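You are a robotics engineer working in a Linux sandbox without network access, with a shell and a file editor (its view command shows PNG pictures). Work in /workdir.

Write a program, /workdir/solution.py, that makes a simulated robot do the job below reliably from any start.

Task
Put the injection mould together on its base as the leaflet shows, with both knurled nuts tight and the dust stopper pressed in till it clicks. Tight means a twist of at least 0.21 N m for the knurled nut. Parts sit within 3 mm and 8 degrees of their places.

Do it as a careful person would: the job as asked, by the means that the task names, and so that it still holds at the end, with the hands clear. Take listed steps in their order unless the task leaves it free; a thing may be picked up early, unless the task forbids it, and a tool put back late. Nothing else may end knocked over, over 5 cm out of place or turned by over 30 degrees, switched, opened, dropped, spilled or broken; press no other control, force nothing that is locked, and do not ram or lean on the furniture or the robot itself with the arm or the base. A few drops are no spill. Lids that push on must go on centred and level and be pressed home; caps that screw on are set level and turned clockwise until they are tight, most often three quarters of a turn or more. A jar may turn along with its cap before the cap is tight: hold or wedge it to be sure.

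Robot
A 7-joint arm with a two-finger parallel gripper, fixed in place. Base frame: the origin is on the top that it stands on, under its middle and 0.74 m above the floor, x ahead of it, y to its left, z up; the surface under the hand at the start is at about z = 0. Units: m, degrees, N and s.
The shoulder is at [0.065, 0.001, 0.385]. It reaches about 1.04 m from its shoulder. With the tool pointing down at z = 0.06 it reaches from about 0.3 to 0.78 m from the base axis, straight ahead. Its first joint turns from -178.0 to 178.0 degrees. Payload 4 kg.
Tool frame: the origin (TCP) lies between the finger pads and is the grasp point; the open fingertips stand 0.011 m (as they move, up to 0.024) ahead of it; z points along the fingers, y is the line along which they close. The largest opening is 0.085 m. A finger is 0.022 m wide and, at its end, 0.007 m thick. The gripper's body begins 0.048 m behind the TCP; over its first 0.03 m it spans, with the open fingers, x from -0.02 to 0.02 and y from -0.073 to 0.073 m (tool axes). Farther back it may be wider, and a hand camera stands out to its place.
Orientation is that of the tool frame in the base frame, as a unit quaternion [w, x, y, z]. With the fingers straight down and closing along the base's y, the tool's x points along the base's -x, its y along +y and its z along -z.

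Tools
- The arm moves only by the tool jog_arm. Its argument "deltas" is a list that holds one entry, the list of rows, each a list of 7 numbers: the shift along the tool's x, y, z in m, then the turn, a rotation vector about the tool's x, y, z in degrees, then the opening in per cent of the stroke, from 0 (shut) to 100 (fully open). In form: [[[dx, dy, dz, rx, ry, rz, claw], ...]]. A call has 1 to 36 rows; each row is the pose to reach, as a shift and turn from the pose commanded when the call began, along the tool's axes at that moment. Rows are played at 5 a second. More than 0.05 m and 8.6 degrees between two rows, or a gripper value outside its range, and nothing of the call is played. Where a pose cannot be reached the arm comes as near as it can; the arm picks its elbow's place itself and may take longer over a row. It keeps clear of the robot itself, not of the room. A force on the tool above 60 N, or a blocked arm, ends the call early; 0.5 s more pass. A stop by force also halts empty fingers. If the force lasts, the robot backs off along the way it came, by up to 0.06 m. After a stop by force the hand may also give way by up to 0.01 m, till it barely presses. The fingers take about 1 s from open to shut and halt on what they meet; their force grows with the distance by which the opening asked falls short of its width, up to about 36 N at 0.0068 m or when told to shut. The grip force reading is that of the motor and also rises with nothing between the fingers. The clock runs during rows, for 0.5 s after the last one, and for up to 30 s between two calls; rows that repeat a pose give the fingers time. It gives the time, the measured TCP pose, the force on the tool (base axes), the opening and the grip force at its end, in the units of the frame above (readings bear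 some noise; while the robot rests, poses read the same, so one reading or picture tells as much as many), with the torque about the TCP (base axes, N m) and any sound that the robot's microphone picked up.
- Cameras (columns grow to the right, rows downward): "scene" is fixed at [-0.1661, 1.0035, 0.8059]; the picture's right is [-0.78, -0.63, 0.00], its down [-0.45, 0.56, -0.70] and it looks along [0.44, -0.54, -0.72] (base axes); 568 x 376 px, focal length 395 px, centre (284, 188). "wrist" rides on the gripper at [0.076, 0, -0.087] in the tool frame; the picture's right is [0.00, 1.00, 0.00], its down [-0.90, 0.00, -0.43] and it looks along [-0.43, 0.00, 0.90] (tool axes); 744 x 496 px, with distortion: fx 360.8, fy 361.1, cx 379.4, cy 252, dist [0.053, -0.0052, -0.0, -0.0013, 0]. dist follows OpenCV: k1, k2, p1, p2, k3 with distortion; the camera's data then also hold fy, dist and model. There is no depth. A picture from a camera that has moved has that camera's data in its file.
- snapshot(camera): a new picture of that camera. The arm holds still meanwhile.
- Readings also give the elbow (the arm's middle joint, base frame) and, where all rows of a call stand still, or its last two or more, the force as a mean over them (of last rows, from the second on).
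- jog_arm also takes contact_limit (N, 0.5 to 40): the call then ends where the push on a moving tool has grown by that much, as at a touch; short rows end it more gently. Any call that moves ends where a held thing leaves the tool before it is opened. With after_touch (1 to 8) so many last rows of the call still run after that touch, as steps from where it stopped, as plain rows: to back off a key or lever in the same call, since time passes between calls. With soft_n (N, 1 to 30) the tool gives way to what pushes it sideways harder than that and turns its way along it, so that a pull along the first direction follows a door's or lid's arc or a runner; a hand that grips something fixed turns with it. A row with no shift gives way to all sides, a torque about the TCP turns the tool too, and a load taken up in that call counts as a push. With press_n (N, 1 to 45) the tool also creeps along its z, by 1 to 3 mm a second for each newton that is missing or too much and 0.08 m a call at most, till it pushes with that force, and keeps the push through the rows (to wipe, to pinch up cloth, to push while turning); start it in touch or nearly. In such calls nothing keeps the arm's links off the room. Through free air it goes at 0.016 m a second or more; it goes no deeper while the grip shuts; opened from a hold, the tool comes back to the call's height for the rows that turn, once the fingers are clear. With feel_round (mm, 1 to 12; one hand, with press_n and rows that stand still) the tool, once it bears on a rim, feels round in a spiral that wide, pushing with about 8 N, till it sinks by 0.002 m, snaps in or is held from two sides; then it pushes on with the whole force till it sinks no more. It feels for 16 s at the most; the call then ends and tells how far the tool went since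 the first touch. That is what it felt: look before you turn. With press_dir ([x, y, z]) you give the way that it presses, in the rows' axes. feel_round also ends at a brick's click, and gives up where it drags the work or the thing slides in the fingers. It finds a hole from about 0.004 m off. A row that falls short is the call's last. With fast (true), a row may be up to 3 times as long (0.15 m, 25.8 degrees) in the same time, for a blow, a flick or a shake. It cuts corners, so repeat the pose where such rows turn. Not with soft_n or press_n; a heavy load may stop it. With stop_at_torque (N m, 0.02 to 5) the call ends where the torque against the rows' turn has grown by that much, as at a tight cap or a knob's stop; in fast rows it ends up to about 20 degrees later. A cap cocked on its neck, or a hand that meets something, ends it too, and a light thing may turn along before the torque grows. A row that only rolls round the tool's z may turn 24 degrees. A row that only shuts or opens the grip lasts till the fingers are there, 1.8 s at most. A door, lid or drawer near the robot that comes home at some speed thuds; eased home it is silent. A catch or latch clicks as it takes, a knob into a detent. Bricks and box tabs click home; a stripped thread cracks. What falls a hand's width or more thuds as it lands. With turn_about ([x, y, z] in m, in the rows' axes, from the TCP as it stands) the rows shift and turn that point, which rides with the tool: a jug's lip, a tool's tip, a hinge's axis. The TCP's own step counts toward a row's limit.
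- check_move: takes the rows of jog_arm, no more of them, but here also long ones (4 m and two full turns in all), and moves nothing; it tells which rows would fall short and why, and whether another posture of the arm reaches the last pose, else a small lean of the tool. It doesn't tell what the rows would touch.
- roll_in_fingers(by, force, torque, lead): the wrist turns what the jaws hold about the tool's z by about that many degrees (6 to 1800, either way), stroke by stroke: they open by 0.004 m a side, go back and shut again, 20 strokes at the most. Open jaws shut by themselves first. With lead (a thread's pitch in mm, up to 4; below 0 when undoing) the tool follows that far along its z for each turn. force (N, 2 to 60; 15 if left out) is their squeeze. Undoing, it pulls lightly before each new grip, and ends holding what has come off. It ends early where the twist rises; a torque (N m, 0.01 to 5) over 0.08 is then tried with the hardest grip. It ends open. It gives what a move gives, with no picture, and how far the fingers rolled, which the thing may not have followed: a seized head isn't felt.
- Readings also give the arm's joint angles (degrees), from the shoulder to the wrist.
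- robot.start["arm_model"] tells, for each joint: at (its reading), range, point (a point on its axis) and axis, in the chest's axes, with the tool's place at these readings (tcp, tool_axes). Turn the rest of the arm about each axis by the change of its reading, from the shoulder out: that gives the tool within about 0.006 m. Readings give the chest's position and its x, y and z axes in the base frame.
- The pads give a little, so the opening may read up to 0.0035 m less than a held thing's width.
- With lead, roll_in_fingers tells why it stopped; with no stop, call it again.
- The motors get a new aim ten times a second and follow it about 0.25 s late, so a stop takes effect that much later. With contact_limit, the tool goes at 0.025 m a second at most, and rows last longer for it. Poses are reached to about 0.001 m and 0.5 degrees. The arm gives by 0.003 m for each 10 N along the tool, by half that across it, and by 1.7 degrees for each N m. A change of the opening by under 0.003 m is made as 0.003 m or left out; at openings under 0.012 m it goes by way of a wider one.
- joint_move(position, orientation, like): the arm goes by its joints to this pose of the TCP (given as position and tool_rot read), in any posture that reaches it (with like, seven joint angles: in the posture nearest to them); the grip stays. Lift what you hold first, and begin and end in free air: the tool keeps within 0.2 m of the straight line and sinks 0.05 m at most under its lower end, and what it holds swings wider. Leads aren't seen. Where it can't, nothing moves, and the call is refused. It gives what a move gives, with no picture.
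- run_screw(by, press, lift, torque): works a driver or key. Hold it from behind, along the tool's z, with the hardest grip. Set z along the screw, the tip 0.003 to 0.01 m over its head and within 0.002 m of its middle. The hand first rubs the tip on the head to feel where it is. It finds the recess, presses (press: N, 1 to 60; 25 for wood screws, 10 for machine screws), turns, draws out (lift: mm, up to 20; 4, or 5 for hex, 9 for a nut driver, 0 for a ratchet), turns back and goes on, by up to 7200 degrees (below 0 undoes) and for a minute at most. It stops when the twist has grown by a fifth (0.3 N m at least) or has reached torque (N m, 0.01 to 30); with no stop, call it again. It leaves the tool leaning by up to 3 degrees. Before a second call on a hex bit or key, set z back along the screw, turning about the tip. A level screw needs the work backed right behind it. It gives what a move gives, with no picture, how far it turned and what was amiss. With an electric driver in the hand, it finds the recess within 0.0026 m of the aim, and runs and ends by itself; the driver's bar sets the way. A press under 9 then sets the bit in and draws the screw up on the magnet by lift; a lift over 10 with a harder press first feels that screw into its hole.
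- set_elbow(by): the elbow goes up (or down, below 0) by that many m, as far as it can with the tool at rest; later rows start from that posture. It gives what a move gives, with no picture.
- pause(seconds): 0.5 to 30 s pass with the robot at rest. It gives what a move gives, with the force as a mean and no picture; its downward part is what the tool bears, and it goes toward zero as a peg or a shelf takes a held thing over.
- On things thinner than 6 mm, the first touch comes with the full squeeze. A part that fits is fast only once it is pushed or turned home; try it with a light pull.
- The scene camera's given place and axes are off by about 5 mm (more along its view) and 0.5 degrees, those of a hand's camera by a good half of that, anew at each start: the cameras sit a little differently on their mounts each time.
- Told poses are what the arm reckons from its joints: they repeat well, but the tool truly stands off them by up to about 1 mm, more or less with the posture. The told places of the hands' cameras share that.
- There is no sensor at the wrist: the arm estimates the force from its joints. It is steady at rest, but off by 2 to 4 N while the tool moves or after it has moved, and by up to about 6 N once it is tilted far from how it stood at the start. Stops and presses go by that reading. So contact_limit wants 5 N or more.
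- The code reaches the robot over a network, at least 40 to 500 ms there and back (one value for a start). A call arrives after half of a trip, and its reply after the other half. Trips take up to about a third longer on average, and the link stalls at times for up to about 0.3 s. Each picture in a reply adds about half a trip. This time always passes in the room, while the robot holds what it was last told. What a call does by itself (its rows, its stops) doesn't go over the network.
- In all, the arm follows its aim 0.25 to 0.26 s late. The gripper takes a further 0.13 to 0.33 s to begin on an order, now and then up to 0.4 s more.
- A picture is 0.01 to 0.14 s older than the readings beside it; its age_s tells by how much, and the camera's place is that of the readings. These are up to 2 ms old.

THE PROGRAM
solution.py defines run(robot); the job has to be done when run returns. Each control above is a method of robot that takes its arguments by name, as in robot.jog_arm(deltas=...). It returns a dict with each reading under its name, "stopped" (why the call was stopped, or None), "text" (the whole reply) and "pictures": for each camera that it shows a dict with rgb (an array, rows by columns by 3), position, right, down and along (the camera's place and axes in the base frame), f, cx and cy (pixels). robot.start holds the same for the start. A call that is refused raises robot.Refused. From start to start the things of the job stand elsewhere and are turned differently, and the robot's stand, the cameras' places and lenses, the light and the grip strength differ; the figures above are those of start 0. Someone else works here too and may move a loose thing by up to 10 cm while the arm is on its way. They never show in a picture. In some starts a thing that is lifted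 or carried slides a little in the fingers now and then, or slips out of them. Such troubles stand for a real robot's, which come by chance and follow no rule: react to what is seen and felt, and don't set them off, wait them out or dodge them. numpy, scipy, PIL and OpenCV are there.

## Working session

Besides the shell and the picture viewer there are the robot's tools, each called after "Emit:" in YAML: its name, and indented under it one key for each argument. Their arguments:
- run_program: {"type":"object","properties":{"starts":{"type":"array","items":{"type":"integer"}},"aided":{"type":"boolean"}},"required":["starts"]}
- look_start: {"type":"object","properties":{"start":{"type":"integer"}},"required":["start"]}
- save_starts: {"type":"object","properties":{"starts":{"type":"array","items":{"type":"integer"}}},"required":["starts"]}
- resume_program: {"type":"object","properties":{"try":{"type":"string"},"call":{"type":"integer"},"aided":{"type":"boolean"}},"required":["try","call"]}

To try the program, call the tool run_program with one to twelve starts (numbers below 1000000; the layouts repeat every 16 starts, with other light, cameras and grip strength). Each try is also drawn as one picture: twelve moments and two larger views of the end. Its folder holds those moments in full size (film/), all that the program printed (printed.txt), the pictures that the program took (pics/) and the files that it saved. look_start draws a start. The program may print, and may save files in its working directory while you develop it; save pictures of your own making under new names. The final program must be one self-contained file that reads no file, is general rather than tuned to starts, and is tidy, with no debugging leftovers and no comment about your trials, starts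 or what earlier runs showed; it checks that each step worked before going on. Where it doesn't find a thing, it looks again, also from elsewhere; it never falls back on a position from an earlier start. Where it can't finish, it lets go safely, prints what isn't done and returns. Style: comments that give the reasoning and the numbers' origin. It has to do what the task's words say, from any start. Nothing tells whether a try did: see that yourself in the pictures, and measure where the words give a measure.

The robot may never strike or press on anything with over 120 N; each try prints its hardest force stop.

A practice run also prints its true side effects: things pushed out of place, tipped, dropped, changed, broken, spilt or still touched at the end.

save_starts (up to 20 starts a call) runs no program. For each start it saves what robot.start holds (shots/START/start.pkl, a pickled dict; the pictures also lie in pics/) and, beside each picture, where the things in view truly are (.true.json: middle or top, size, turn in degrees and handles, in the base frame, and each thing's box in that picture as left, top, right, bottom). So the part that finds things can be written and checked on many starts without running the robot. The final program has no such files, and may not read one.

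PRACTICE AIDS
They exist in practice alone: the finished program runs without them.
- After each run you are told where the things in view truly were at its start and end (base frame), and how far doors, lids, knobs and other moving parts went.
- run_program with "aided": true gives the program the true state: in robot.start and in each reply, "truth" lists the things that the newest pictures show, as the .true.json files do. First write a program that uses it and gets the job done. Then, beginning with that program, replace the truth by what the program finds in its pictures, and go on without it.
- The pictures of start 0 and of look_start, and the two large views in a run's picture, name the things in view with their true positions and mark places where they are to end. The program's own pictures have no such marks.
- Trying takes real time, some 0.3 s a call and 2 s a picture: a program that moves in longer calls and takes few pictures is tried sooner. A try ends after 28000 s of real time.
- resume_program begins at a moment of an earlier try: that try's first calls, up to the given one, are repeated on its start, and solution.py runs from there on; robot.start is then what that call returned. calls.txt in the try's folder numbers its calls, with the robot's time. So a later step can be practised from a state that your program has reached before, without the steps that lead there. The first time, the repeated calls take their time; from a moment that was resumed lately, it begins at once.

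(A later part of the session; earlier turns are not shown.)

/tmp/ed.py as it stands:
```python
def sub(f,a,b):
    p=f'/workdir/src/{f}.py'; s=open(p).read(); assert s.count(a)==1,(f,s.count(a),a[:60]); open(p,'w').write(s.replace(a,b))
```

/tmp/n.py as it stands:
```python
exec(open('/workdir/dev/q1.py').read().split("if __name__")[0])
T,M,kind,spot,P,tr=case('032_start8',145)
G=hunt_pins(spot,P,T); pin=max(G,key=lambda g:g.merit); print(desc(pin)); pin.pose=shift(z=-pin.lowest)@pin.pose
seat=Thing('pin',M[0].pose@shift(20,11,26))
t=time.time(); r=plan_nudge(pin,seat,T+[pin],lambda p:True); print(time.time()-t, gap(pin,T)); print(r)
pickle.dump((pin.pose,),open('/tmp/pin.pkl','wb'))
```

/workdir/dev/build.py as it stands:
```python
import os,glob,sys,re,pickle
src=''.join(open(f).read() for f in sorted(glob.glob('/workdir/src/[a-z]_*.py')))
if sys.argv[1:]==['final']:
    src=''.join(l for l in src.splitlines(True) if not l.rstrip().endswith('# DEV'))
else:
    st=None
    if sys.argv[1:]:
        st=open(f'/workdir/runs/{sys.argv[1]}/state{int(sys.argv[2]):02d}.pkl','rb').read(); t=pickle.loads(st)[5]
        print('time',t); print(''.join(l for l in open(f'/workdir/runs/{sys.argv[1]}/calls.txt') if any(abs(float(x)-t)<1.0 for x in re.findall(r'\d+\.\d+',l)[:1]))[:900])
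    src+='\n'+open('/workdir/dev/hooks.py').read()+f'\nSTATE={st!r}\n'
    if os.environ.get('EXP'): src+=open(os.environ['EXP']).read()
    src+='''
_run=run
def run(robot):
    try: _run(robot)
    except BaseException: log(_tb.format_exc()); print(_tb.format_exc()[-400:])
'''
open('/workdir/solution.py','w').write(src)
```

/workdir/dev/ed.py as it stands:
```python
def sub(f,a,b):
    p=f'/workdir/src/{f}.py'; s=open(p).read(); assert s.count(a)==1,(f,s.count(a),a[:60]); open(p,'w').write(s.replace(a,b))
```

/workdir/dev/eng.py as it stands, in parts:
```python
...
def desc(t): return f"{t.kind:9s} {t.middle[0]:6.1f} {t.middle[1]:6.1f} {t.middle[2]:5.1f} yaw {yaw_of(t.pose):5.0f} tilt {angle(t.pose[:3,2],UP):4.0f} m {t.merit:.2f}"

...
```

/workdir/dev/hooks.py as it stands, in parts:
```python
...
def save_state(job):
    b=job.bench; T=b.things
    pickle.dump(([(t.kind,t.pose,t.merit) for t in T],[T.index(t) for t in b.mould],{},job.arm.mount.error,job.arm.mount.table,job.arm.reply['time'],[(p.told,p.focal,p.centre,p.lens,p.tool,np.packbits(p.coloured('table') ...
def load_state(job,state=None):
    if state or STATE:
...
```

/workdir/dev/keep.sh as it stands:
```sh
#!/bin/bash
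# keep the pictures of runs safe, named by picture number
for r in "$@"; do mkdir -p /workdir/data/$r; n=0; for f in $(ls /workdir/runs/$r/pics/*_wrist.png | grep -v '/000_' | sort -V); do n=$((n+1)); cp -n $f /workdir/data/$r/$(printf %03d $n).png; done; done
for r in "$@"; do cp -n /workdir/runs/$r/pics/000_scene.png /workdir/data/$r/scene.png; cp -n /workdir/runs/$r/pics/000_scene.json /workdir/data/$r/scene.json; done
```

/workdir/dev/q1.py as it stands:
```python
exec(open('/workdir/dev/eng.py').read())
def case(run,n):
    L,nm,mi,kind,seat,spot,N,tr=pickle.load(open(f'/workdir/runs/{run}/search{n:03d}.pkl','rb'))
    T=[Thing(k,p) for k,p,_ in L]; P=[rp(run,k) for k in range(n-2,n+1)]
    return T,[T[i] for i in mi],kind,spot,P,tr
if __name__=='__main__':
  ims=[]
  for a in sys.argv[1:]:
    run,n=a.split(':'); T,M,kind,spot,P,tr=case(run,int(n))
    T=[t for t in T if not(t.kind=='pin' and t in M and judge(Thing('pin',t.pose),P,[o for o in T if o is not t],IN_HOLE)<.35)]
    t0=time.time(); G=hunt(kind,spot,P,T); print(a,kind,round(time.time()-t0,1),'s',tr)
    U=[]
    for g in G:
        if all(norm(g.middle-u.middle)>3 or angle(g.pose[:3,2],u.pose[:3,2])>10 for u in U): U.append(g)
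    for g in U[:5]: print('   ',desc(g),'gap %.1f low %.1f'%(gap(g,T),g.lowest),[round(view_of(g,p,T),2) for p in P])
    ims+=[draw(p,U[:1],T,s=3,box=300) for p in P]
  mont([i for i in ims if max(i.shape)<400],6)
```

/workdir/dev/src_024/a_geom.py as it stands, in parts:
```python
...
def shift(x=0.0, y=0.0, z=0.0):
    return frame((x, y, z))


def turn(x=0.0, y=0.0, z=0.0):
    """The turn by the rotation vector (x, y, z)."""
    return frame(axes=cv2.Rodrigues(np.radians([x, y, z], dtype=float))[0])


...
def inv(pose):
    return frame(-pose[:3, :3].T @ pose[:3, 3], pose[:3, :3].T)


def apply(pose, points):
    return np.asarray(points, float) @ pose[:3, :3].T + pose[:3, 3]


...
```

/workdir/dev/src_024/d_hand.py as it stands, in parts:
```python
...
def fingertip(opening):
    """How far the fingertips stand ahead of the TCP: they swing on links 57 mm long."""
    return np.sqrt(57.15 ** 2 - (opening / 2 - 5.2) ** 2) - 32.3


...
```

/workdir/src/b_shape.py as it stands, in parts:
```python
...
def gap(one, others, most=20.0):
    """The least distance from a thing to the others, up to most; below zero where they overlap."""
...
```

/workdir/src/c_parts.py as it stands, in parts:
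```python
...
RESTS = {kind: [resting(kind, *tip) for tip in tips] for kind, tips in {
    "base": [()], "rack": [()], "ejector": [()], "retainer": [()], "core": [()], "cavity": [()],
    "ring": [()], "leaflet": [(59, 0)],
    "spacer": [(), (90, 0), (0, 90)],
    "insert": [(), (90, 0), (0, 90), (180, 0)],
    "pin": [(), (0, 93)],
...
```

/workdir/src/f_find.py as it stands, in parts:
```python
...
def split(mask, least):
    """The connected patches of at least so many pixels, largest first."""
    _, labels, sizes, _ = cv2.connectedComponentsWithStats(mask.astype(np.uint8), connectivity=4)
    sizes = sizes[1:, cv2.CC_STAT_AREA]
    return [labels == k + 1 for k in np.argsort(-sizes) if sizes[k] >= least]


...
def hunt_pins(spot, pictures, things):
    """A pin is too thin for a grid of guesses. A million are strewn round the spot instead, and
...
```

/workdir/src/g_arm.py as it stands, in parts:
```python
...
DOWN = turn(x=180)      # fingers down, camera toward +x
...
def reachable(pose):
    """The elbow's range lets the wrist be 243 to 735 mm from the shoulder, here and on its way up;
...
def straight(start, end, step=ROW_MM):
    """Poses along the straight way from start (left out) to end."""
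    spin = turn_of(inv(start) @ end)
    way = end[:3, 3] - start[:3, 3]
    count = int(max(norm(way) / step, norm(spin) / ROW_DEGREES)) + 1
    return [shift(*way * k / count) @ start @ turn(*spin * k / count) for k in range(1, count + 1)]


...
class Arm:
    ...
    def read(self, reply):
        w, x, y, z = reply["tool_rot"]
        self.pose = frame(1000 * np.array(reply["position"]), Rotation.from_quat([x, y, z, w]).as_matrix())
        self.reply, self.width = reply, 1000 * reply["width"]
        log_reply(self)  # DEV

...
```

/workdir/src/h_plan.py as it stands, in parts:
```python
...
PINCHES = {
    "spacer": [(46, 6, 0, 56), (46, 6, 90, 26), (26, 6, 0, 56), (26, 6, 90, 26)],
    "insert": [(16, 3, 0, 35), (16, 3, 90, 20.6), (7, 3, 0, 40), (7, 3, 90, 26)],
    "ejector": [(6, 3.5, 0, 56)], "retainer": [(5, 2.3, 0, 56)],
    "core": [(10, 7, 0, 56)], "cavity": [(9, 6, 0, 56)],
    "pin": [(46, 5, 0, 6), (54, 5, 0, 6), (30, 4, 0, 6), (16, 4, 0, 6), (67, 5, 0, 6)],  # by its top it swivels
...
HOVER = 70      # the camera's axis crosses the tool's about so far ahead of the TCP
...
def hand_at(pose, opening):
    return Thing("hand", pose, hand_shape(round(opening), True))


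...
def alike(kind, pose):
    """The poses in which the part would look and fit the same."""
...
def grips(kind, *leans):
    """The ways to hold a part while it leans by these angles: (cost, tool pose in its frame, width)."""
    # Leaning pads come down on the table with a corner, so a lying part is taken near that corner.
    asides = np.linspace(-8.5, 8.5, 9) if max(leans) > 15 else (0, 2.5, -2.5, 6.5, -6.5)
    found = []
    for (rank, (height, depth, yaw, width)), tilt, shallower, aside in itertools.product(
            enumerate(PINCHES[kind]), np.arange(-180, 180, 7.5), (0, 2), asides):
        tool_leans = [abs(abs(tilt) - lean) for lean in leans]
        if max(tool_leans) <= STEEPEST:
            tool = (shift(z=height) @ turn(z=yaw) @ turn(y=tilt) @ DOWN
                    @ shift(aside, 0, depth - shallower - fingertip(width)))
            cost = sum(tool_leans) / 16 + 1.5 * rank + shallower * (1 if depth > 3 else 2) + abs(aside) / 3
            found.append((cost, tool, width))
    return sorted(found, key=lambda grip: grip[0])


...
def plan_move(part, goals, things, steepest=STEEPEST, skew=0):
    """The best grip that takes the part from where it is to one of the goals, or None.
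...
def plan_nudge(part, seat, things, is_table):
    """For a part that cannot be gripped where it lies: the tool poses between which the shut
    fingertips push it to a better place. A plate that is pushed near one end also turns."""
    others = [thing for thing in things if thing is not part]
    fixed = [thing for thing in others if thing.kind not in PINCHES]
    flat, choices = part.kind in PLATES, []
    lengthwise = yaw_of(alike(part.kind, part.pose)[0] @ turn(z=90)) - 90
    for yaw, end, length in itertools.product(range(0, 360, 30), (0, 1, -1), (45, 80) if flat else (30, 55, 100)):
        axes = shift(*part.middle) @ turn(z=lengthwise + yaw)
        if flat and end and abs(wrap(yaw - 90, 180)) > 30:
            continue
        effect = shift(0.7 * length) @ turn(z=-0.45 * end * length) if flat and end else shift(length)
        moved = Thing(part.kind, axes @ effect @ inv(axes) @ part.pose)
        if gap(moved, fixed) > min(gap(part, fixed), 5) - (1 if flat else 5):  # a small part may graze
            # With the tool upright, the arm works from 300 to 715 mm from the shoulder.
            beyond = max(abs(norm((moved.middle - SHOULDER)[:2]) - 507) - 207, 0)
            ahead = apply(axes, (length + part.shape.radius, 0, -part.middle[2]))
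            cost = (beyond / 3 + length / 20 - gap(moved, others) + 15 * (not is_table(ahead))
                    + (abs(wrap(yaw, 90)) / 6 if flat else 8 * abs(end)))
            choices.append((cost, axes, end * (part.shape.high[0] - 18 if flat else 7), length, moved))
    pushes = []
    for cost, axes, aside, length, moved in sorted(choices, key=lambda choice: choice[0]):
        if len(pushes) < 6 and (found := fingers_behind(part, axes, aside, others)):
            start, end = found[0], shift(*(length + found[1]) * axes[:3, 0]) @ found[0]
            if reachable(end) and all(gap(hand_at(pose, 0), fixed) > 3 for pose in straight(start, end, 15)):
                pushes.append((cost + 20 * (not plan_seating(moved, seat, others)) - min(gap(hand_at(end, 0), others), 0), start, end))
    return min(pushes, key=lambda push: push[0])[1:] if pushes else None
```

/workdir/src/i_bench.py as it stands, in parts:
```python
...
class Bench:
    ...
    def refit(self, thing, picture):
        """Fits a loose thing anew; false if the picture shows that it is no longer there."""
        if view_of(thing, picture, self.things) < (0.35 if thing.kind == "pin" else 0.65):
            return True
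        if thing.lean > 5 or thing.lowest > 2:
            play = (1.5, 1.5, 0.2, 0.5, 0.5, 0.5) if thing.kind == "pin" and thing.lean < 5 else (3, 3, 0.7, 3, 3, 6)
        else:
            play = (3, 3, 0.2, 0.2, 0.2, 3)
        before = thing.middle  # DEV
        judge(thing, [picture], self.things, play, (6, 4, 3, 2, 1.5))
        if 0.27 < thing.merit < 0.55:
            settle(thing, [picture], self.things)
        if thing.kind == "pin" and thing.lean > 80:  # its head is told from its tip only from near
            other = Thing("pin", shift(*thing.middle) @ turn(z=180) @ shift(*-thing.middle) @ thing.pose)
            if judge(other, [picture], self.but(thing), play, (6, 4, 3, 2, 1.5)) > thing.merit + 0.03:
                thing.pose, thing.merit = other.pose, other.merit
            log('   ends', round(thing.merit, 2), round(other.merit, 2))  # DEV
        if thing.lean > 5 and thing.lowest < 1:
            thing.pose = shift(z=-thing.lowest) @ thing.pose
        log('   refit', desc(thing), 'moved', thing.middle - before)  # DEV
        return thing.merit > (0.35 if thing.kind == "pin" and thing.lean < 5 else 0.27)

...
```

Emit:
resume_program:
  try: "032_start8"
  call: 784

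```text
start 8: the program ran to its end; ended at 3890 s after 47 calls; force stops 0; side effects: none; picture: runs/033_start8/film.png
truly, at the start (base frame, m): ejector plate middle [0.413, 0.161, 0.006], turned 11.0 degrees; retainer plate middle [0.521, 0.001, 0.005], turned 46.0 degrees; core plate middle [0.216, -0.158, 0.01], turned -57.0 degrees; cavity plate middle [0.266, 0.123, 0.009], turned -25.0 degrees; ejector pin middle [0.597, -0.08, 0.048], turned -20.0 degrees; ejector pin middle [0.634, -0.094, 0.048], turned -20.0 degrees; ejector pin middle [0.672, -0.107, 0.048], turned -20.0 degrees; ejector pin middle [0.71, -0.121, 0.048], turned -20.0 degrees; spacer block middle [0.157, 0.305, 0.026], turned 146.0 degrees; return spring middle [0.587, 0.104, 0.015], turned 63.0 degrees; core insert middle [0.445, 0.061, 0.01], turned 160.0 degrees; spacer block middle [0.383, 0.373, 0.026], turned 58.0 degrees; return spring middle [0.62, -0.216, 0.015], turned -155.0 degrees; core insert middle [0.452, -0.371, 0.01], turned -12.0 degrees; sprue bush middle [0.589, -0.011, 0.017], turned 172.0 degrees; locating ring middle [0.45, -0.269, 0.006], turned 22.0 degrees
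truly, at the end (base frame, m): ejector plate middle [0.433, -0.1, 0.026], turned -45.0 degrees; retainer plate middle [0.382, 0.271, 0.005], turned 30.0 degrees; core plate middle [0.216, -0.158, 0.01], turned -57.0 degrees; cavity plate middle [0.266, 0.123, 0.009], turned -25.0 degrees; ejector pin middle [0.454, -0.106, 0.064], turned -23.0 degrees; ejector pin middle [0.439, -0.122, 0.064], turned 0.0 degrees; ejector pin middle [0.452, -0.042, 0.005], turned -127.0 degrees; ejector pin middle [0.434, -0.084, 0.064], turned -34.0 degrees; spacer block middle [0.382, -0.05, 0.046], turned -44.0 degrees; return spring middle [0.587, 0.104, 0.015], turned 63.0 degrees; core insert middle [0.445, 0.061, 0.01], turned 160.0 degrees; spacer block middle [0.482, -0.149, 0.046], turned -45.0 degrees; return spring middle [0.62, -0.216, 0.015], turned -155.0 degrees; core insert middle [0.452, -0.371, 0.01], turned -12.0 degrees; sprue bush middle [0.589, -0.011, 0.017], turned 172.0 degrees; locating ring middle [0.45, -0.269, 0.006], turned 22.0 degrees
Stopped: 'scene'. Not done: pin, pin, retainer, spring, spring, core, insert, insert, cavity, nut, nut, bush, ring, stopper.
```

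```bash
cd /workdir; dev/keep.sh 033_start8; grep -v '\. miss\|\. view' runs/033_start8/log.txt | grep -v 'refit [^sp]' | cut -c1-210 | head -70
```

```text
      . t 3616.6 p [450.8 -38.9 335.1] F [-0.6, 1.7, 1.1] T [-0.22, -0.1, -0.16] w 85.1 g 0.0 q [-23  17 -23 101   8  63  -8] 
===== pin (20, 11, 26)
      . t 3618.7 p [450.7 -38.9 334.8] F [-0.7, 1.5, 1.1] T [-0.18, -0.12, -0.16] w 85.1 g 0.1 q [-23  17 -23 101   8  63  -8] 
      . t 3621.7 p [ 699.8 -116.6  194.4] F [0.4, 0.5, 0.4] T [-0.16, 0.1, 0.03] w 85.1 g 0.0 q [-16  59 -16  52  15  72  -7] 
      . picture 1
      . t 3626.1 p [ 700.5 -117.   195.2] F [0.4, -1.2, -0.2] T [0.39, 0.16, 0.04] w 85.1 g 0.1 q [-24  62 -37  51  34  75  94] 
      . t 3628.1 p [ 700.6 -116.8  195.6] F [1.1, -0.4, 0.8] T [0.01, 0.13, 0.01] w 85.1 g 0.1 q [-14  58 -10  52   9  71 105] out of reach, approached as far as the arm can: row 1
      . picture 2
      . t 3633.9 p [ 700.6 -117.6  194.9] F [0.4, -0.2, 0.0] T [0.05, -0.17, 0.19] w 85.1 g 0.1 q [ -2  59  24  52 -21  72 -40] 
      . t 3636.5 p [ 700.1 -117.1  194.5] F [-0.1, 0.1, -0.4] T [-0.06, 0.04, -0.05] w 85.1 g 0.2 q [  3  60  35  53 -31  74 -95] 
      . t 3638.1 p [ 700.5 -117.1  195.1] F [-0.2, 0.8, -1.5] T [-0.34, -0.05, 0.02] w 85.1 g 0.1 q [  -3   58   19   53  -17   71 -102] out of reach, approached as far as the arm can: row 1
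      . picture 3
   search pin [ 700. -117.   13.] pictures to 3 []
   gone retainer  520.0    0.9   4.3 yaw   45 tilt   0 m 0.00
   refit spring    619.7 -215.9  14.6 yaw    0 tilt   0 m 0.67 moved [-0.07  0.26 -0.  ]
   refit spring    619.7 -216.3  14.6 yaw    0 tilt   0 m 0.67 moved [-0.01 -0.36 -0.  ]
   refit spring    587.1  104.6  14.8 yaw   -0 tilt   0 m 0.72 moved [0.06 0.25 0.  ]
   stray pin       439.9  -29.1   4.8 yaw  -42 tilt  92 m 0.37 True
   searched ['pin       439.9  -29.1   4.8 yaw  -42 tilt  92 m 0.37']
      . t 3659.2 p [ 700.4 -117.1  194.9] F [-0.3, 0.7, -1.4] T [-0.34, -0.05, 0.03] w 85.1 g 0.1 q [  -3   58   19   53  -17   71 -102] 
 plan pin       439.9  -29.1   4.8 yaw  -42 tilt  92 m 0.37 None
      . t 3693.3 p [439.4 -30.2 194.3] F [1.3, -0.5, 0.5] T [0.17, -0.01, 0.05] w 85.1 g 0.0 q [-14  28 -12 116  10  36 -10] 
      . picture 4
   refit standing pin       454.0 -105.6  64.1 yaw  135 tilt   0 m 0.66
   refit standing pin       425.9  -77.5  64.0 yaw  135 tilt   0 m 0.71
   ends 0.34 0.33
   refit pin       439.6  -29.3   4.8 yaw  -42 tilt  92 m 0.34 moved [-0.35 -0.13 -0.04]
 plan pin       439.6  -29.3   4.8 yaw  -42 tilt  92 m 0.34 None
      . t 3726.7 p [435.1 -16.   89. ] F [-1.1, -0.5, -0.7] T [-0.01, 0.1, -0.15] w 85.1 g 0.1 q [-33  60 -32  94  13  58  47] 
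      . t 3728.3 p [434.9 -16.   89. ] F [0.2, 1.2, -0.4] T [-0.12, 0.13, 0.15] w 85.1 g 0.0 q [-23  56 -15  94  -3  57  62] out of reach, approached as far as the arm can: row 1
      . picture 5
   ends 0.28 0.31
   refit pin       439.6  -29.7   4.6 yaw  -40 tilt  92 m 0.28 moved [ 0.05 -0.48 -0.2 ]
      . t 3731.4 p [435.  -16.   88.8] F [0.1, 1.2, -0.4] T [-0.11, 0.12, 0.14] w 0.0 g 33.3 q [-23  56 -15  94  -3  57  62] 
      . t 3735.9 p [409.7   7.9  28.2] F [-0.2, -1.3, 1.3] T [0.11, -0.12, 0.02] w 0.0 g 33.4 q [-21  62 -15  99  -2  46  61] 
      . t 3738.9 p [434.  -14.1  27.7] F [-4.7, 2.7, 1.2] T [-0.14, -0.32, -0.45] w 0.0 g 33.7 q [-22  63 -14  93  -2  51  62] 
      . t 3740.0 p [432.  -11.8  27.7] F [-0.7, -0.9, -0.2] T [0.18, -0.07, -0.16] w 0.0 g 33.2 q [-22  63 -14  94  -2  50  62] 
   nudged [-4.17  4.91 -0.37]
      . t 3742.6 p [457.4 -35.5  88.9] F [0.1, -2.8, 0.5] T [0.26, 0.09, -0.21] w 0.0 g 33.6 q [-24  58 -15  88  -2  61  62] 
      . t 3745.2 p [457.2 -35.4  88.5] F [0.0, -2.9, 0.4] T [0.28, 0.08, -0.22] w 85.1 g 0.1 q [-24  58 -15  88  -2  61  62] 
      . t 3748.2 p [439.7 -29.5 192.2] F [0.0, 0.6, -1.5] T [-0.1, 0.06, -0.22] w 85.1 g 0.1 q [  1  28   7 116  -6  36   6] 
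      . picture 6
      . t 3752.6 p [439.7 -29.2 191.8] F [1.5, 0.4, 0.3] T [0.02, 0.21, -0.06] w 85.1 g 0.1 q [-21  30 -23 116  18  37  92] 
      . picture 7
      . t 3758.5 p [439.7 -29.2 191.5] F [0.0, 1.0, -1.3] T [-0.14, -0.01, -0.07] w 85.1 g 0.2 q [ 12  29  22 117 -17  38 -34] 
      . t 3761.0 p [439.2 -29.9 191.4] F [1.0, 0.9, 0.5] T [-0.07, 0.04, 0.02] w 85.1 g 0.0 q [ 22  31  38 118 -30  40 -80] 
      . picture 8
   search pin [440. -30.   5.] pictures to 8 []
   refit standing pin       454.6 -105.7  65.1 yaw  135 tilt   0 m 0.57
   refit standing pin       438.6 -121.6  64.2 yaw  135 tilt   0 m 0.54
   toppled pin       425.9  -77.0  63.8 yaw  135 tilt   0 m 0.18
   refit spring    587.6  104.2  14.8 yaw   -0 tilt   0 m 0.69 moved [ 0.45 -0.33  0.  ]
   refit spring    620.5 -215.8  14.6 yaw    0 tilt   0 m 0.63 moved [0.79 0.5  0.  ]
   refit spring    587.3  104.4  14.8 yaw   -0 tilt   0 m 0.74 moved [-0.28  0.15 -0.  ]
   stray pin       451.7  -40.5   7.4 yaw   41 tilt  89 m 0.53 False
      . t 3794.4 p [ 700.3 -116.8  194.2] F [0.1, -0.1, -0.6] T [0.06, 0.13, 0.15] w 85.1 g 0.1 q [-7 58 10 52 -9 71  5] 
      . picture 9
      . t 3798.8 p [ 700.  -117.4  194.8] F [0.1, 0.8, 1.8] T [0.08, -0.05, -0.07] w 85.1 g 0.1 q [-15  58 -13  52  12  71 104] 
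      . picture 10
      . t 3804.8 p [ 699.9 -117.1  194.9] F [1.2, -0.4, -0.9] T [-0.14, 0.04, -0.07] w 85.1 g 0.1 q [ -2  58  22  53 -19  72 -41] 
      . t 3807.3 p [ 699.6 -116.8  194.8] F [-1.6, 0.4, -0.3] T [0.03, -0.26, -0.12] w 85.1 g 0.0 q [  2  60  33  54 -29  74 -95] 
      . t 3809.0 p [ 700.2 -116.9  195.4] F [0.5, 1.9, -0.3] T [-0.22, 0.11, -0.04] w 85.1 g 0.1 q [  -5   58   13   53  -12   71 -104] out of reach, approached as far as the arm can: row 1
      . picture 11
   search pin [ 700. -117.   12.] pictures to 11 []
   refit spring    619.7 -216.3  14.6 yaw    0 tilt   0 m 0.66 moved [-0.85 -0.54  0.  ]
   ends 0.52 0.49
   refit pin       454.6  -41.5   7.2 yaw   43 tilt  93 m 0.52 moved [ 2.88 -0.95 -0.24]
   refit spring    619.6 -216.4  14.6 yaw    0 tilt   0 m 0.67 moved [-0.03 -0.07 -0.  ]
   ends 0.58 0.42
   refit pin       453.6  -41.1   7.2 yaw   44 tilt  93 m 0.58 moved [-0.95  0.42  0.02]cp: cannot stat '/workdir/runs/033_start8/pics/000_scene.png': No such file or directory
cp: cannot stat '/workdir/runs/033_start8/pics/000_scene.json': No such file or directory
```

```bash
cd /workdir && cat > /tmp/e.py <<'E'
exec(open('dev/ed.py').read())
F='h_plan'
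sub(F,'''    fixed = [thing for thing in others if thing.kind not in PINCHES]
''','''    fixed = [thing for thing in others if thing.kind not in PINCHES or thing.lowest > 2]
''')
sub(F,'''            if reachable(end) and all(gap(hand_at(pose, 0), fixed) > 3 for pose in straight(start, end, 15)):
''','''            way = [pose @ shift(z=-back) for pose in straight(start, end, 10) for back in (0, 20, 45, HOVER)]
            if reachable(end) and all(gap(hand_at(pose, 0), fixed) > 3 for pose in way):
''')
sub('i_bench','''(0.35 if thing.kind == "pin" and thing.lean < 5 else 0.27)''','''(0.35 if thing.kind == "pin" else 0.27)''')
s=open('dev/hooks.py').read()
s=s.replace('''        b=job.bench
        L,m''','''        b=job.bench
        if hasattr(job.robot,'snapshot') and 'scene' not in job.robot.start['pictures']: job.robot.start['pictures']['scene']=job.robot.snapshot(camera='scene')['pictures']['scene']
        L,m''')
open('dev/hooks.py','w').write(s)
E
python /tmp/e.py; python /tmp/n.py; python dev/build.py 032_start8 6
```

```text
pin        450.2  -39.3   8.8 yaw    44 tilt   94 m 0.52
34.93349504470825 1.153249395346485
(array([[  0.76,   0.62,  -0.17, 423.14],
       [  0.65,  -0.74,   0.2 ,   3.36],
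       [ -0.  ,  -0.26,  -0.97,  28.72],
       [  0.  ,   0.  ,   0.  ,   1.  ]]), array([[  0.76,   0.62,  -0.17, 446.01],
       [  0.65,  -0.74,   0.2 , -23.6 ],
       [ -0.  ,  -0.26,  -0.97,  28.72],
       [  0.  ,   0.  ,   0.  ,   1.  ]]))
time 1650.5
441 1650.5 s jog_arm
442 1650.8 s snapshot
```

Emit:
resume_program:
  try: "032_start8"
  call: 784

```text
start 8: the program ran to its end; ended at 5511 s after 327 calls; force stops 0; side effects: none; picture: runs/034_start8/film.png
truly, at the start (base frame, m): ejector plate middle [0.413, 0.161, 0.006], turned 11.0 degrees; retainer plate middle [0.521, 0.001, 0.005], turned 46.0 degrees; core plate middle [0.216, -0.158, 0.01], turned -57.0 degrees; cavity plate middle [0.266, 0.123, 0.009], turned -25.0 degrees; ejector pin middle [0.597, -0.08, 0.048], turned -20.0 degrees; ejector pin middle [0.634, -0.094, 0.048], turned -20.0 degrees; ejector pin middle [0.672, -0.107, 0.048], turned -20.0 degrees; ejector pin middle [0.71, -0.121, 0.048], turned -20.0 degrees; spacer block middle [0.157, 0.305, 0.026], turned 146.0 degrees; return spring middle [0.587, 0.104, 0.015], turned 63.0 degrees; core insert middle [0.445, 0.061, 0.01], turned 160.0 degrees; spacer block middle [0.383, 0.373, 0.026], turned 58.0 degrees; return spring middle [0.62, -0.216, 0.015], turned -155.0 degrees; core insert middle [0.452, -0.371, 0.01], turned -12.0 degrees; sprue bush middle [0.589, -0.011, 0.017], turned 172.0 degrees; locating ring middle [0.45, -0.269, 0.006], turned 22.0 degrees
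truly, at the end (base frame, m): ejector plate middle [0.432, -0.099, 0.026], turned -45.0 degrees; retainer plate middle [0.382, 0.271, 0.005], turned 30.0 degrees; core plate middle [0.216, -0.158, 0.01], turned -57.0 degrees; cavity plate middle [0.266, 0.123, 0.009], turned -25.0 degrees; ejector pin middle [0.454, -0.105, 0.064], turned -23.0 degrees; ejector pin middle [0.438, -0.121, 0.064], turned 0.0 degrees; ejector pin middle [0.517, -0.11, 0.005], turned -126.0 degrees; ejector pin middle [0.426, -0.078, 0.064], turned -27.0 degrees; spacer block middle [0.382, -0.05, 0.046], turned -44.0 degrees; return spring middle [0.587, 0.104, 0.015], turned 63.0 degrees; core insert middle [0.445, 0.061, 0.01], turned 160.0 degrees; spacer block middle [0.482, -0.149, 0.046], turned -45.0 degrees; return spring middle [0.62, -0.216, 0.015], turned -155.0 degrees; core insert middle [0.452, -0.371, 0.01], turned -12.0 degrees; sprue bush middle [0.589, -0.011, 0.017], turned 172.0 degrees; locating ring middle [0.45, -0.269, 0.006], turned 22.0 degrees
Trying again: the fingers missed the pin.
Trying again: there is no way to take hold of the pin.
Trying again: there is no way to take hold of the pin.
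Trying again: there is no way to take hold of the pin.
Trying again: there is no way to take hold of the pin.
Trying again: there is no way to take hold of the pin.
Trying again: there is no way to take hold of the pin.
Trying again: there is no way to take hold of the pin.
Stopped: the pin could not be put in. Not done: pin, retainer, spring, spring, core, insert, insert, cavity, nut, nut, bush, ring, stopper.
```

```bash
cd /workdir; dev/keep.sh 034_start8 2>/dev/null; grep -v '^      \.' runs/034_start8/log.txt | grep -v 'refit\|   mould\|   held\|   ends' | cut -c1-150 | head -48
```

```text
===== pin (20, 11, 26)
   search pin [ 700. -117.   13.] pictures to 3 []
   gone retainer  518.9    0.1   4.3 yaw   45 tilt   0 m 0.00
   stray pin       439.8  -28.7   4.8 yaw  -42 tilt  92 m 0.40 True
   searched ['pin       439.8  -28.7   4.8 yaw  -42 tilt  92 m 0.40']
 plan insert    444.9   61.4   9.9 yaw  160 tilt   0 m 0.70 (array([389.75,   9.07, 345.91,  -0.01,   0.  ,  12.07, -29.16]), 35, 47)
   gone pin       439.6  -27.9   4.6 yaw  -42 tilt  92 m 0.31
 plan pin       449.3  -39.7   4.8 yaw  -49 tilt  92 m 0.47 None
 plan pin       449.8  -39.7   5.7 yaw  -49 tilt  95 m 0.59 None
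   nudged [-2.8   2.65  0.68]
   search pin [450. -40.   6.] pictures to 9 []
   stray pin       463.9  -55.0   4.1 yaw   45 tilt  94 m 0.55 False
   searched ['pin       463.9  -55.0   4.1 yaw   45 tilt  94 m 0.55']
 plan pin       463.9  -55.0   4.1 yaw   45 tilt  94 m 0.55 None
 plan pin       464.3  -55.7   7.1 yaw   48 tilt  97 m 0.60 None
   nudged [-2.54  1.53  0.46]
   search pin [465. -55.   7.] pictures to 14 []
   stray pin       479.9  -71.8   4.5 yaw  -48 tilt  95 m 0.48 True
   searched ['pin       479.9  -71.8   4.5 yaw  -48 tilt  95 m 0.48']
 plan pin       479.9  -71.8   4.5 yaw  -48 tilt  95 m 0.48 None
 plan pin       480.3  -72.4   7.3 yaw  -48 tilt  97 m 0.57 None
   nudged [-2.3   3.11 -0.64]
   search pin [481. -71.   7.] pictures to 19 []
   stray pin       500.5  -93.5   3.5 yaw   43 tilt  91 m 0.53 False
   searched ['pin       500.5  -93.5   3.5 yaw   43 tilt  91 m 0.53']
 plan pin       500.5  -93.5   3.5 yaw   43 tilt  91 m 0.53 None
 plan pin       500.2  -93.4   5.0 yaw   44 tilt  92 m 0.55 None
   nudged [-2.25  3.03  0.73]
   search pin [501. -94.   6.] pictures to 24 []
   gone insert    452.0 -371.1  10.0 yaw  168 tilt   0 m 0.19
   stray pin       516.5 -109.4   4.9 yaw   52 tilt  99 m 0.51 False
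   searched ['pin       516.5 -109.4   4.9 yaw   52 tilt  99 m 0.51']
 plan nut       556.7 -182.1   7.9 yaw    0 tilt   0 m 0.69 (array([529.9 , -20.15, 336.47,   0.03,   0.  ,  32.65,   5.14]), 29.4, 41.4)
 plan pin       517.3 -110.9   7.4 yaw   51 tilt  97 m 0.59 (array([650.59, -10.19, 300.87,  -4.  ,   3.84,  80.67,  11.01]), 6, np.float64(70.7754890
 plan pin       519.2 -109.6   7.2 yaw   49 tilt  95 m 0.56 (array([665.95,  -9.53, 291.17,  -4.  ,   4.84,  86.34,  11.55]), 6, np.float64(70.9881271
   last look 1.0 0 0.58
   grasp 0.0 tilt 33
!! trouble the fingers missed the pin [ 585.7 -109.5   90.7] 4321.4
   search pin [ 521. -109.    7.] pictures to 30 []
   stray pin       516.3 -109.4   4.2 yaw   44 tilt  92 m 0.51 False
   searched ['pin       516.3 -109.4   4.2 yaw   44 tilt  92 m 0.51']
 plan nut       556.8 -182.0   7.9 yaw    0 tilt   0 m 0.69 (array([530.04, -20.13, 336.46,   0.01,   0.  ,  32.68,   5.14]), 29.4, 41.4)
 plan nut       556.4 -182.2   7.9 yaw    0 tilt   0 m 0.72 (array([529.7 , -20.16, 336.46,   0.01,   0.  ,  32.63,   5.17]), 29.4, 41.4)
   last look 1.0 0 0.64
   grasp 29.7 tilt 0
   set down -0.3 nut       554.3 -285.3   7.7 yaw  -30 tilt   0 m 0.61
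 plan pin       515.4 -108.5   5.0 yaw   44 tilt  92 m 0.61 None
 plan pin       516.6 -109.8   5.9 yaw   47 tilt  95 m 0.59 None
```

```bash
cd /workdir && cat > /tmp/e.py <<'E'
exec(open('dev/ed.py').read())
F='h_plan'
sub(F,'''    return sorted(found, key=lambda grip: grip[0])
''','''    if kind == "pin" and min(leans) > 80:  # one that lies along a wall can still be shifted by its ends
        for yaw, aside in itertools.product((90, -90), asides):
            tool = shift(z=38) @ turn(y=87) @ turn(z=yaw) @ DOWN @ shift(aside, 0, 1 - fingertip(76))
            found.append((8 + abs(aside) / 3, tool, 76))
    return sorted(found, key=lambda grip: grip[0])
''')
E
python /tmp/e.py; cat > /tmp/n3.py <<'E'
exec(open('/workdir/dev/q1.py').read().split("if __name__")[0])
for run,n in (('032_start8',145),('034_start8',30)):
    T,M,kind,spot,P,tr=case(run,n)
    G=hunt_pins(spot,P,T); pin=max(G,key=lambda g:g.merit); pin.pose=shift(z=-pin.lowest)@pin.pose; print(desc(pin),apply(inv(M[0].pose)@pin.pose,[[0,0,0],[0,0,76]]))
    goals=[shift(450,150)@turn(z=y)@RESTS['pin'][1] for y in range(0,360,30)]
    for c,t,w in grips('pin',93,93):
        if w==76 and c==8:
            for p in alike('pin',pin.pose)+alike('pin',goals[0]): print((p@t)[2],hand_at(p@t,76).lowest)
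    print(plan_move(pin,goals,T))
E
python /tmp/n3.py
```

```text
pin        450.2  -39.3   5.3 yaw    44 tilt   94 m 0.52 [[ -7.73 -52.     7.41]
 [ 67.86 -58.2    2.57]]
[ 0.    0.01  1.   -8.22] -338.75858559078176
[ 0.    0.12 -0.99 18.68] -1.1346417626530574
[-0.   -0.    1.   -8.67] -338.6728069848597
[ 0.    0.1  -0.99 18.25] -0.9229199012797622
[ 0.   -0.01  1.   -8.22] -338.7585855907818
[-0.   -0.12 -0.99 18.68] -1.1346417626530467
[-0.   -0.    1.   -8.67] -338.6728069848596
[-0.   -0.1  -0.99 18.25] -0.9229199012797515
None
pin        516.3 -109.4   4.8 yaw    44 tilt   92 m 0.51 [[-104.14  -50.54    5.45]
 [ -28.26  -54.1     3.01]]
[-0.   -0.02  1.   -8.67] -339.28503886200286
[ 0.    0.09 -1.   18.28] -0.1513081071462743
[-0.   -0.    1.   -8.67] -338.6728069848597
[ 0.    0.1  -0.99 18.25] -0.9229199012797622
[-0.    0.02  1.   -8.67] -339.28503886200286
[-0.   -0.09 -1.   18.28] -0.15130810714626008
[-0.   -0.    1.   -8.67] -338.6728069848596
[-0.   -0.1  -0.99 18.25] -0.9229199012797515
None
```

```bash
cd /workdir && cat > /tmp/e.py <<'E'
exec(open('dev/ed.py').read())
F='h_plan'
sub(F,'''        for yaw, aside in itertools.product((90, -90), asides):
            tool = shift(z=38) @ turn(y=87) @ turn(z=yaw) @ DOWN @ shift(aside, 0, 1 - fingertip(76))
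            found.append((8 + abs(aside) / 3, tool, 76))
''','''        for yaw, aside, depth in itertools.product((90, -90), asides, (5, 4, 3, 2)):
            tool = shift(z=38) @ turn(y=-leans[0]) @ turn(z=yaw) @ DOWN @ shift(aside, 0, depth - fingertip(76))
            found.append((9 - depth + abs(aside) / 3, tool, 76))
''')
E
python /tmp/e.py; python /tmp/n3.py;  python dev/build.py 032_start8 6
```

```text
pin        450.2  -39.3   5.3 yaw    44 tilt   94 m 0.52 [[ -7.73 -52.     7.41]
 [ 67.86 -58.2    2.57]]
Plan(tool=array([[ -0.  ,  -0.07,   1.  , -10.48],
       [  1.  ,  -0.  ,  -0.  ,  -8.5 ],
       [  0.  ,   1.  ,   0.07,  37.3 ],
       [  0.  ,   0.  ,   0.  ,   1.  ]]), width=76, pick=array([[  0.04,  -0.76,  -0.65, 474.7 ],
       [ -0.05,  -0.65,   0.76, -68.26],
       [ -1.  ,   0.  ,  -0.07,   7.82],
       [  0.  ,   0.  ,   0.  ,   1.  ]]), opening=88, cost=np.float64(16.487398520134313))
pin        516.3 -109.4   4.8 yaw    44 tilt   92 m 0.51 [[-104.14  -50.54    5.45]
 [ -28.26  -54.1     3.01]]
None
time 1650.5
441 1650.5 s jog_arm
442 1650.8 s snapshot
```

Emit:
resume_program:
  try: "032_start8"
  call: 784

```text
start 8: the program ran to its end; ended at 5735 s after 567 calls; force stops 0; side effects: none; picture: runs/035_start8/film.png
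truly, at the start (base frame, m): ejector plate middle [0.413, 0.161, 0.006], turned 11.0 degrees; retainer plate middle [0.521, 0.001, 0.005], turned 46.0 degrees; core plate middle [0.216, -0.158, 0.01], turned -57.0 degrees; cavity plate middle [0.266, 0.123, 0.009], turned -25.0 degrees; ejector pin middle [0.597, -0.08, 0.048], turned -20.0 degrees; ejector pin middle [0.634, -0.094, 0.048], turned -20.0 degrees; ejector pin middle [0.672, -0.107, 0.048], turned -20.0 degrees; ejector pin middle [0.71, -0.121, 0.048], turned -20.0 degrees; spacer block middle [0.157, 0.305, 0.026], turned 146.0 degrees; return spring middle [0.587, 0.104, 0.015], turned 63.0 degrees; core insert middle [0.445, 0.061, 0.01], turned 160.0 degrees; spacer block middle [0.383, 0.373, 0.026], turned 58.0 degrees; return spring middle [0.62, -0.216, 0.015], turned -155.0 degrees; core insert middle [0.452, -0.371, 0.01], turned -12.0 degrees; sprue bush middle [0.589, -0.011, 0.017], turned 172.0 degrees; locating ring middle [0.45, -0.269, 0.006], turned 22.0 degrees
truly, at the end (base frame, m): ejector plate middle [0.432, -0.1, 0.026], turned -45.0 degrees; retainer plate middle [0.433, -0.1, 0.037], turned -45.0 degrees; core plate middle [0.432, -0.1, 0.082], turned -45.0 degrees; cavity plate middle [0.432, -0.1, 0.101], turned -45.0 degrees; spacer block middle [0.382, -0.05, 0.046], turned -44.0 degrees; spacer block middle [0.482, -0.149, 0.046], turned -45.0 degrees; sprue bush middle [0.433, -0.1, 0.109], turned -114.0 degrees; locating ring middle [0.433, -0.099, 0.116], turned 36.0 degrees; knurled nut middle [0.383, -0.05, 0.118], turned 156.0 degrees; knurled nut middle [0.482, -0.149, 0.118], turned -125.0 degrees; dust stopper middle [0.433, -0.1, 0.129], turned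 63.0 degrees; pin block middle [0.7, -0.117, 0.012], turned -20.0 degrees; leaflet middle [0.712, 0.166, 0.133], turned -44.0 degrees
Trying again: the spring slipped from the fingers.
Trying again: the insert slipped from the fingers.
Trying again: the bush slipped from the fingers.
Trying again: the bush slipped from the fingers.
The mould is together, both nuts are tight and the stopper has clicked in.
```

```bash
cd /workdir; dev/keep.sh 035_start8 2>/dev/null; python dev/build.py final; python -m pyflakes solution.py 2>&1 | head; awk 'length>115{print FILENAME":"FNR": "length": "$0}' solution.py; grep -n 'log(\|DBG\|show(\|SLIP\|DEV\|desc(' solution.py; head -5 solution.py; python - <<'E'
import ast
t=ast.parse(open('/workdir/solution.py').read())
for f in ast.walk(t):
    if isinstance(f,ast.FunctionDef):
        st={n.id for n in ast.walk(f) if isinstance(n,ast.Name) and isinstance(n.ctx,ast.Store)}|{a.arg for a in f.args.args}
        ld={n.id for n in ast.walk(f) if isinstance(n,ast.Name) and isinstance(n.ctx,ast.Load)}
        if st-ld-{'_','self'}: print('unused',f.name,st-ld-{'_','self'})
names={n.id for n in ast.walk(t) if isinstance(n,ast.Name) and isinstance(n.ctx,ast.Load)}|{n.attr for n in ast.walk(t) if isinstance(n,ast.Attribute) and isinstance(n.ctx,ast.Load)}
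print([f.name for f in ast.walk(t) if isinstance(f,(ast.FunctionDef,ast.ClassDef)) and f.name not in names and f.name[0]!='_'])
print([n.id for s in t.body if isinstance(s,ast.Assign) for x in s.targets for n in ast.walk(x) if isinstance(n,ast.Name) and n.id not in names])
E
```

```text
python3.13: No module named pyflakes
solution.py:605: 120:     return table | hand, {colour: cv2.morphologyEx((mask & table).astype(np.uint8), cv2.MORPH_OPEN, np.ones((3, 3))) > 0
solution.py:736: 121:         heights += step * np.any([thing.shape.hides(apply(inv(thing.pose), probes), apply(inv(thing.pose), 1e6 * UP), -1)
solution.py:790: 134:             along = np.diff(picture.project(middles.mean(0) + [points, points + 0.1 * edges[:, 3:6] @ attitude[:3, :3].T]), axis=0)[0]
solution.py:794: 119:             total = total + size * (grain[..., 0] * (v * v - u * u) - grain[..., 1] * 2 * u * v + 0.3 * colour).mean(1)
solution.py:859: 123:         tries = np.array([best] + [to_length(best + shake * (random.normal(size=best.shape) + slide)) for slide in slides])
solution.py:866: 116:     guesses = [Thing("pin", frame(head, Rotation.align_vectors([tip - head], [UP])[0].as_matrix()) @ shift(z=slide))
solution.py:911: 117:     return forearm(*place) @ turn(x=side) @ turn(z=roll) @ turn(y=bend) @ turn(z=twist) @ DOWN @ shift(z=HAND_LENGTH)
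solution.py:1043: 116:             self.restart(self.robot.joint_move(position=(self.aim[:3, 3] / 1000).tolist(), orientation=[w, x, y, z],
solution.py:1176: 127:         picks = [shift(*part.middle) @ turn(z=side * skew) @ shift(*-part.middle) @ pose for pose in picks for side in (1, -1)]
solution.py:1255: 135:                 pushes.append((cost + 20 * (not plan_seating(moved, seat, others)) - min(gap(hand_at(end, 0), others), 0), start, end))
solution.py:1349: 119:             guesses += [Thing(seat.kind, shift(z=lift) @ seat.pose) for lift in np.arange(0, 125 - seat.pose[2, 3], 3)]
solution.py:1388: 133:         quality = fit(marks, close + self.pictures, (3, 3, 0.3, 0.03, 0.03, 3), self.things, (4, 3, 2, 2, 1.5), mount=close[0].mount)
solution.py:1397: 117:             play = (1.5, 1.5, 0.2, 0.5, 0.5, 0.5) if thing.kind == "pin" and thing.lean < 5 else (3, 3, 0.7, 3, 3, 6)
solution.py:1427: 117:         quality = fit([whole], [picture], (0.7, 0.7, 0.3, 0.1, 0.1, 0.3), self.but(*self.mould), (3, 2, 1.5, 1.5))[0]
solution.py:1440: 117:             if all(other.distance(spot + 10 * UP) > room for other in self.but(part)) and self.is_table(spot + ring):
solution.py:1449: 116:             yield [goal for goal in goals if not seat or plan_seating(Thing(part.kind, goal), seat, self.but(part))]
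solution.py:1454: 116:                 upright = [shift(*spot) @ turn(z=yaw) for yaw in ([0] if part.kind in ROUND else range(0, 180, 30))]
solution.py:1455: 120:                 yield [goal for goal in goals if not seat or plan_move(Thing(part.kind, goal), upright, self.but(part))]
solution.py:1476: 123:                     return part, plans[min(skews, key=lambda skew: plans[skew].cost + (skew / 10) ** 1.5 + 3 * bool(skew))]
solution.py:1623: 118:                 bench.update(pictures, None, (0.5, 0.4, 0.33), seat if norm((spot - seat.middle)[:2]) <= 50 else None)
solution.py:1647: 125:                 found, grip = fitted(shift(x, 0, z) @ pinch @ turn(y=swivel) @ inv(pinch) @ before, (3, 0.5, 3, 0.3, 5, 0.5))
solution.py:1732: 120:         best = best_stand(stands(poses, inv(self.grip), self.span, steepest, 2.5), self.span, self.bench.but(self.held))
348:        logs = np.log(cv2.GaussianBlur(plain, (0, 0), 0.9) + 8)
import collections
import contextlib
import dataclasses
import functools
import itertools
unused check_pins {'ghost'}
unused calibrate {'quality'}
unused mould_shift {'quality'}
[]
['SIDE']
```

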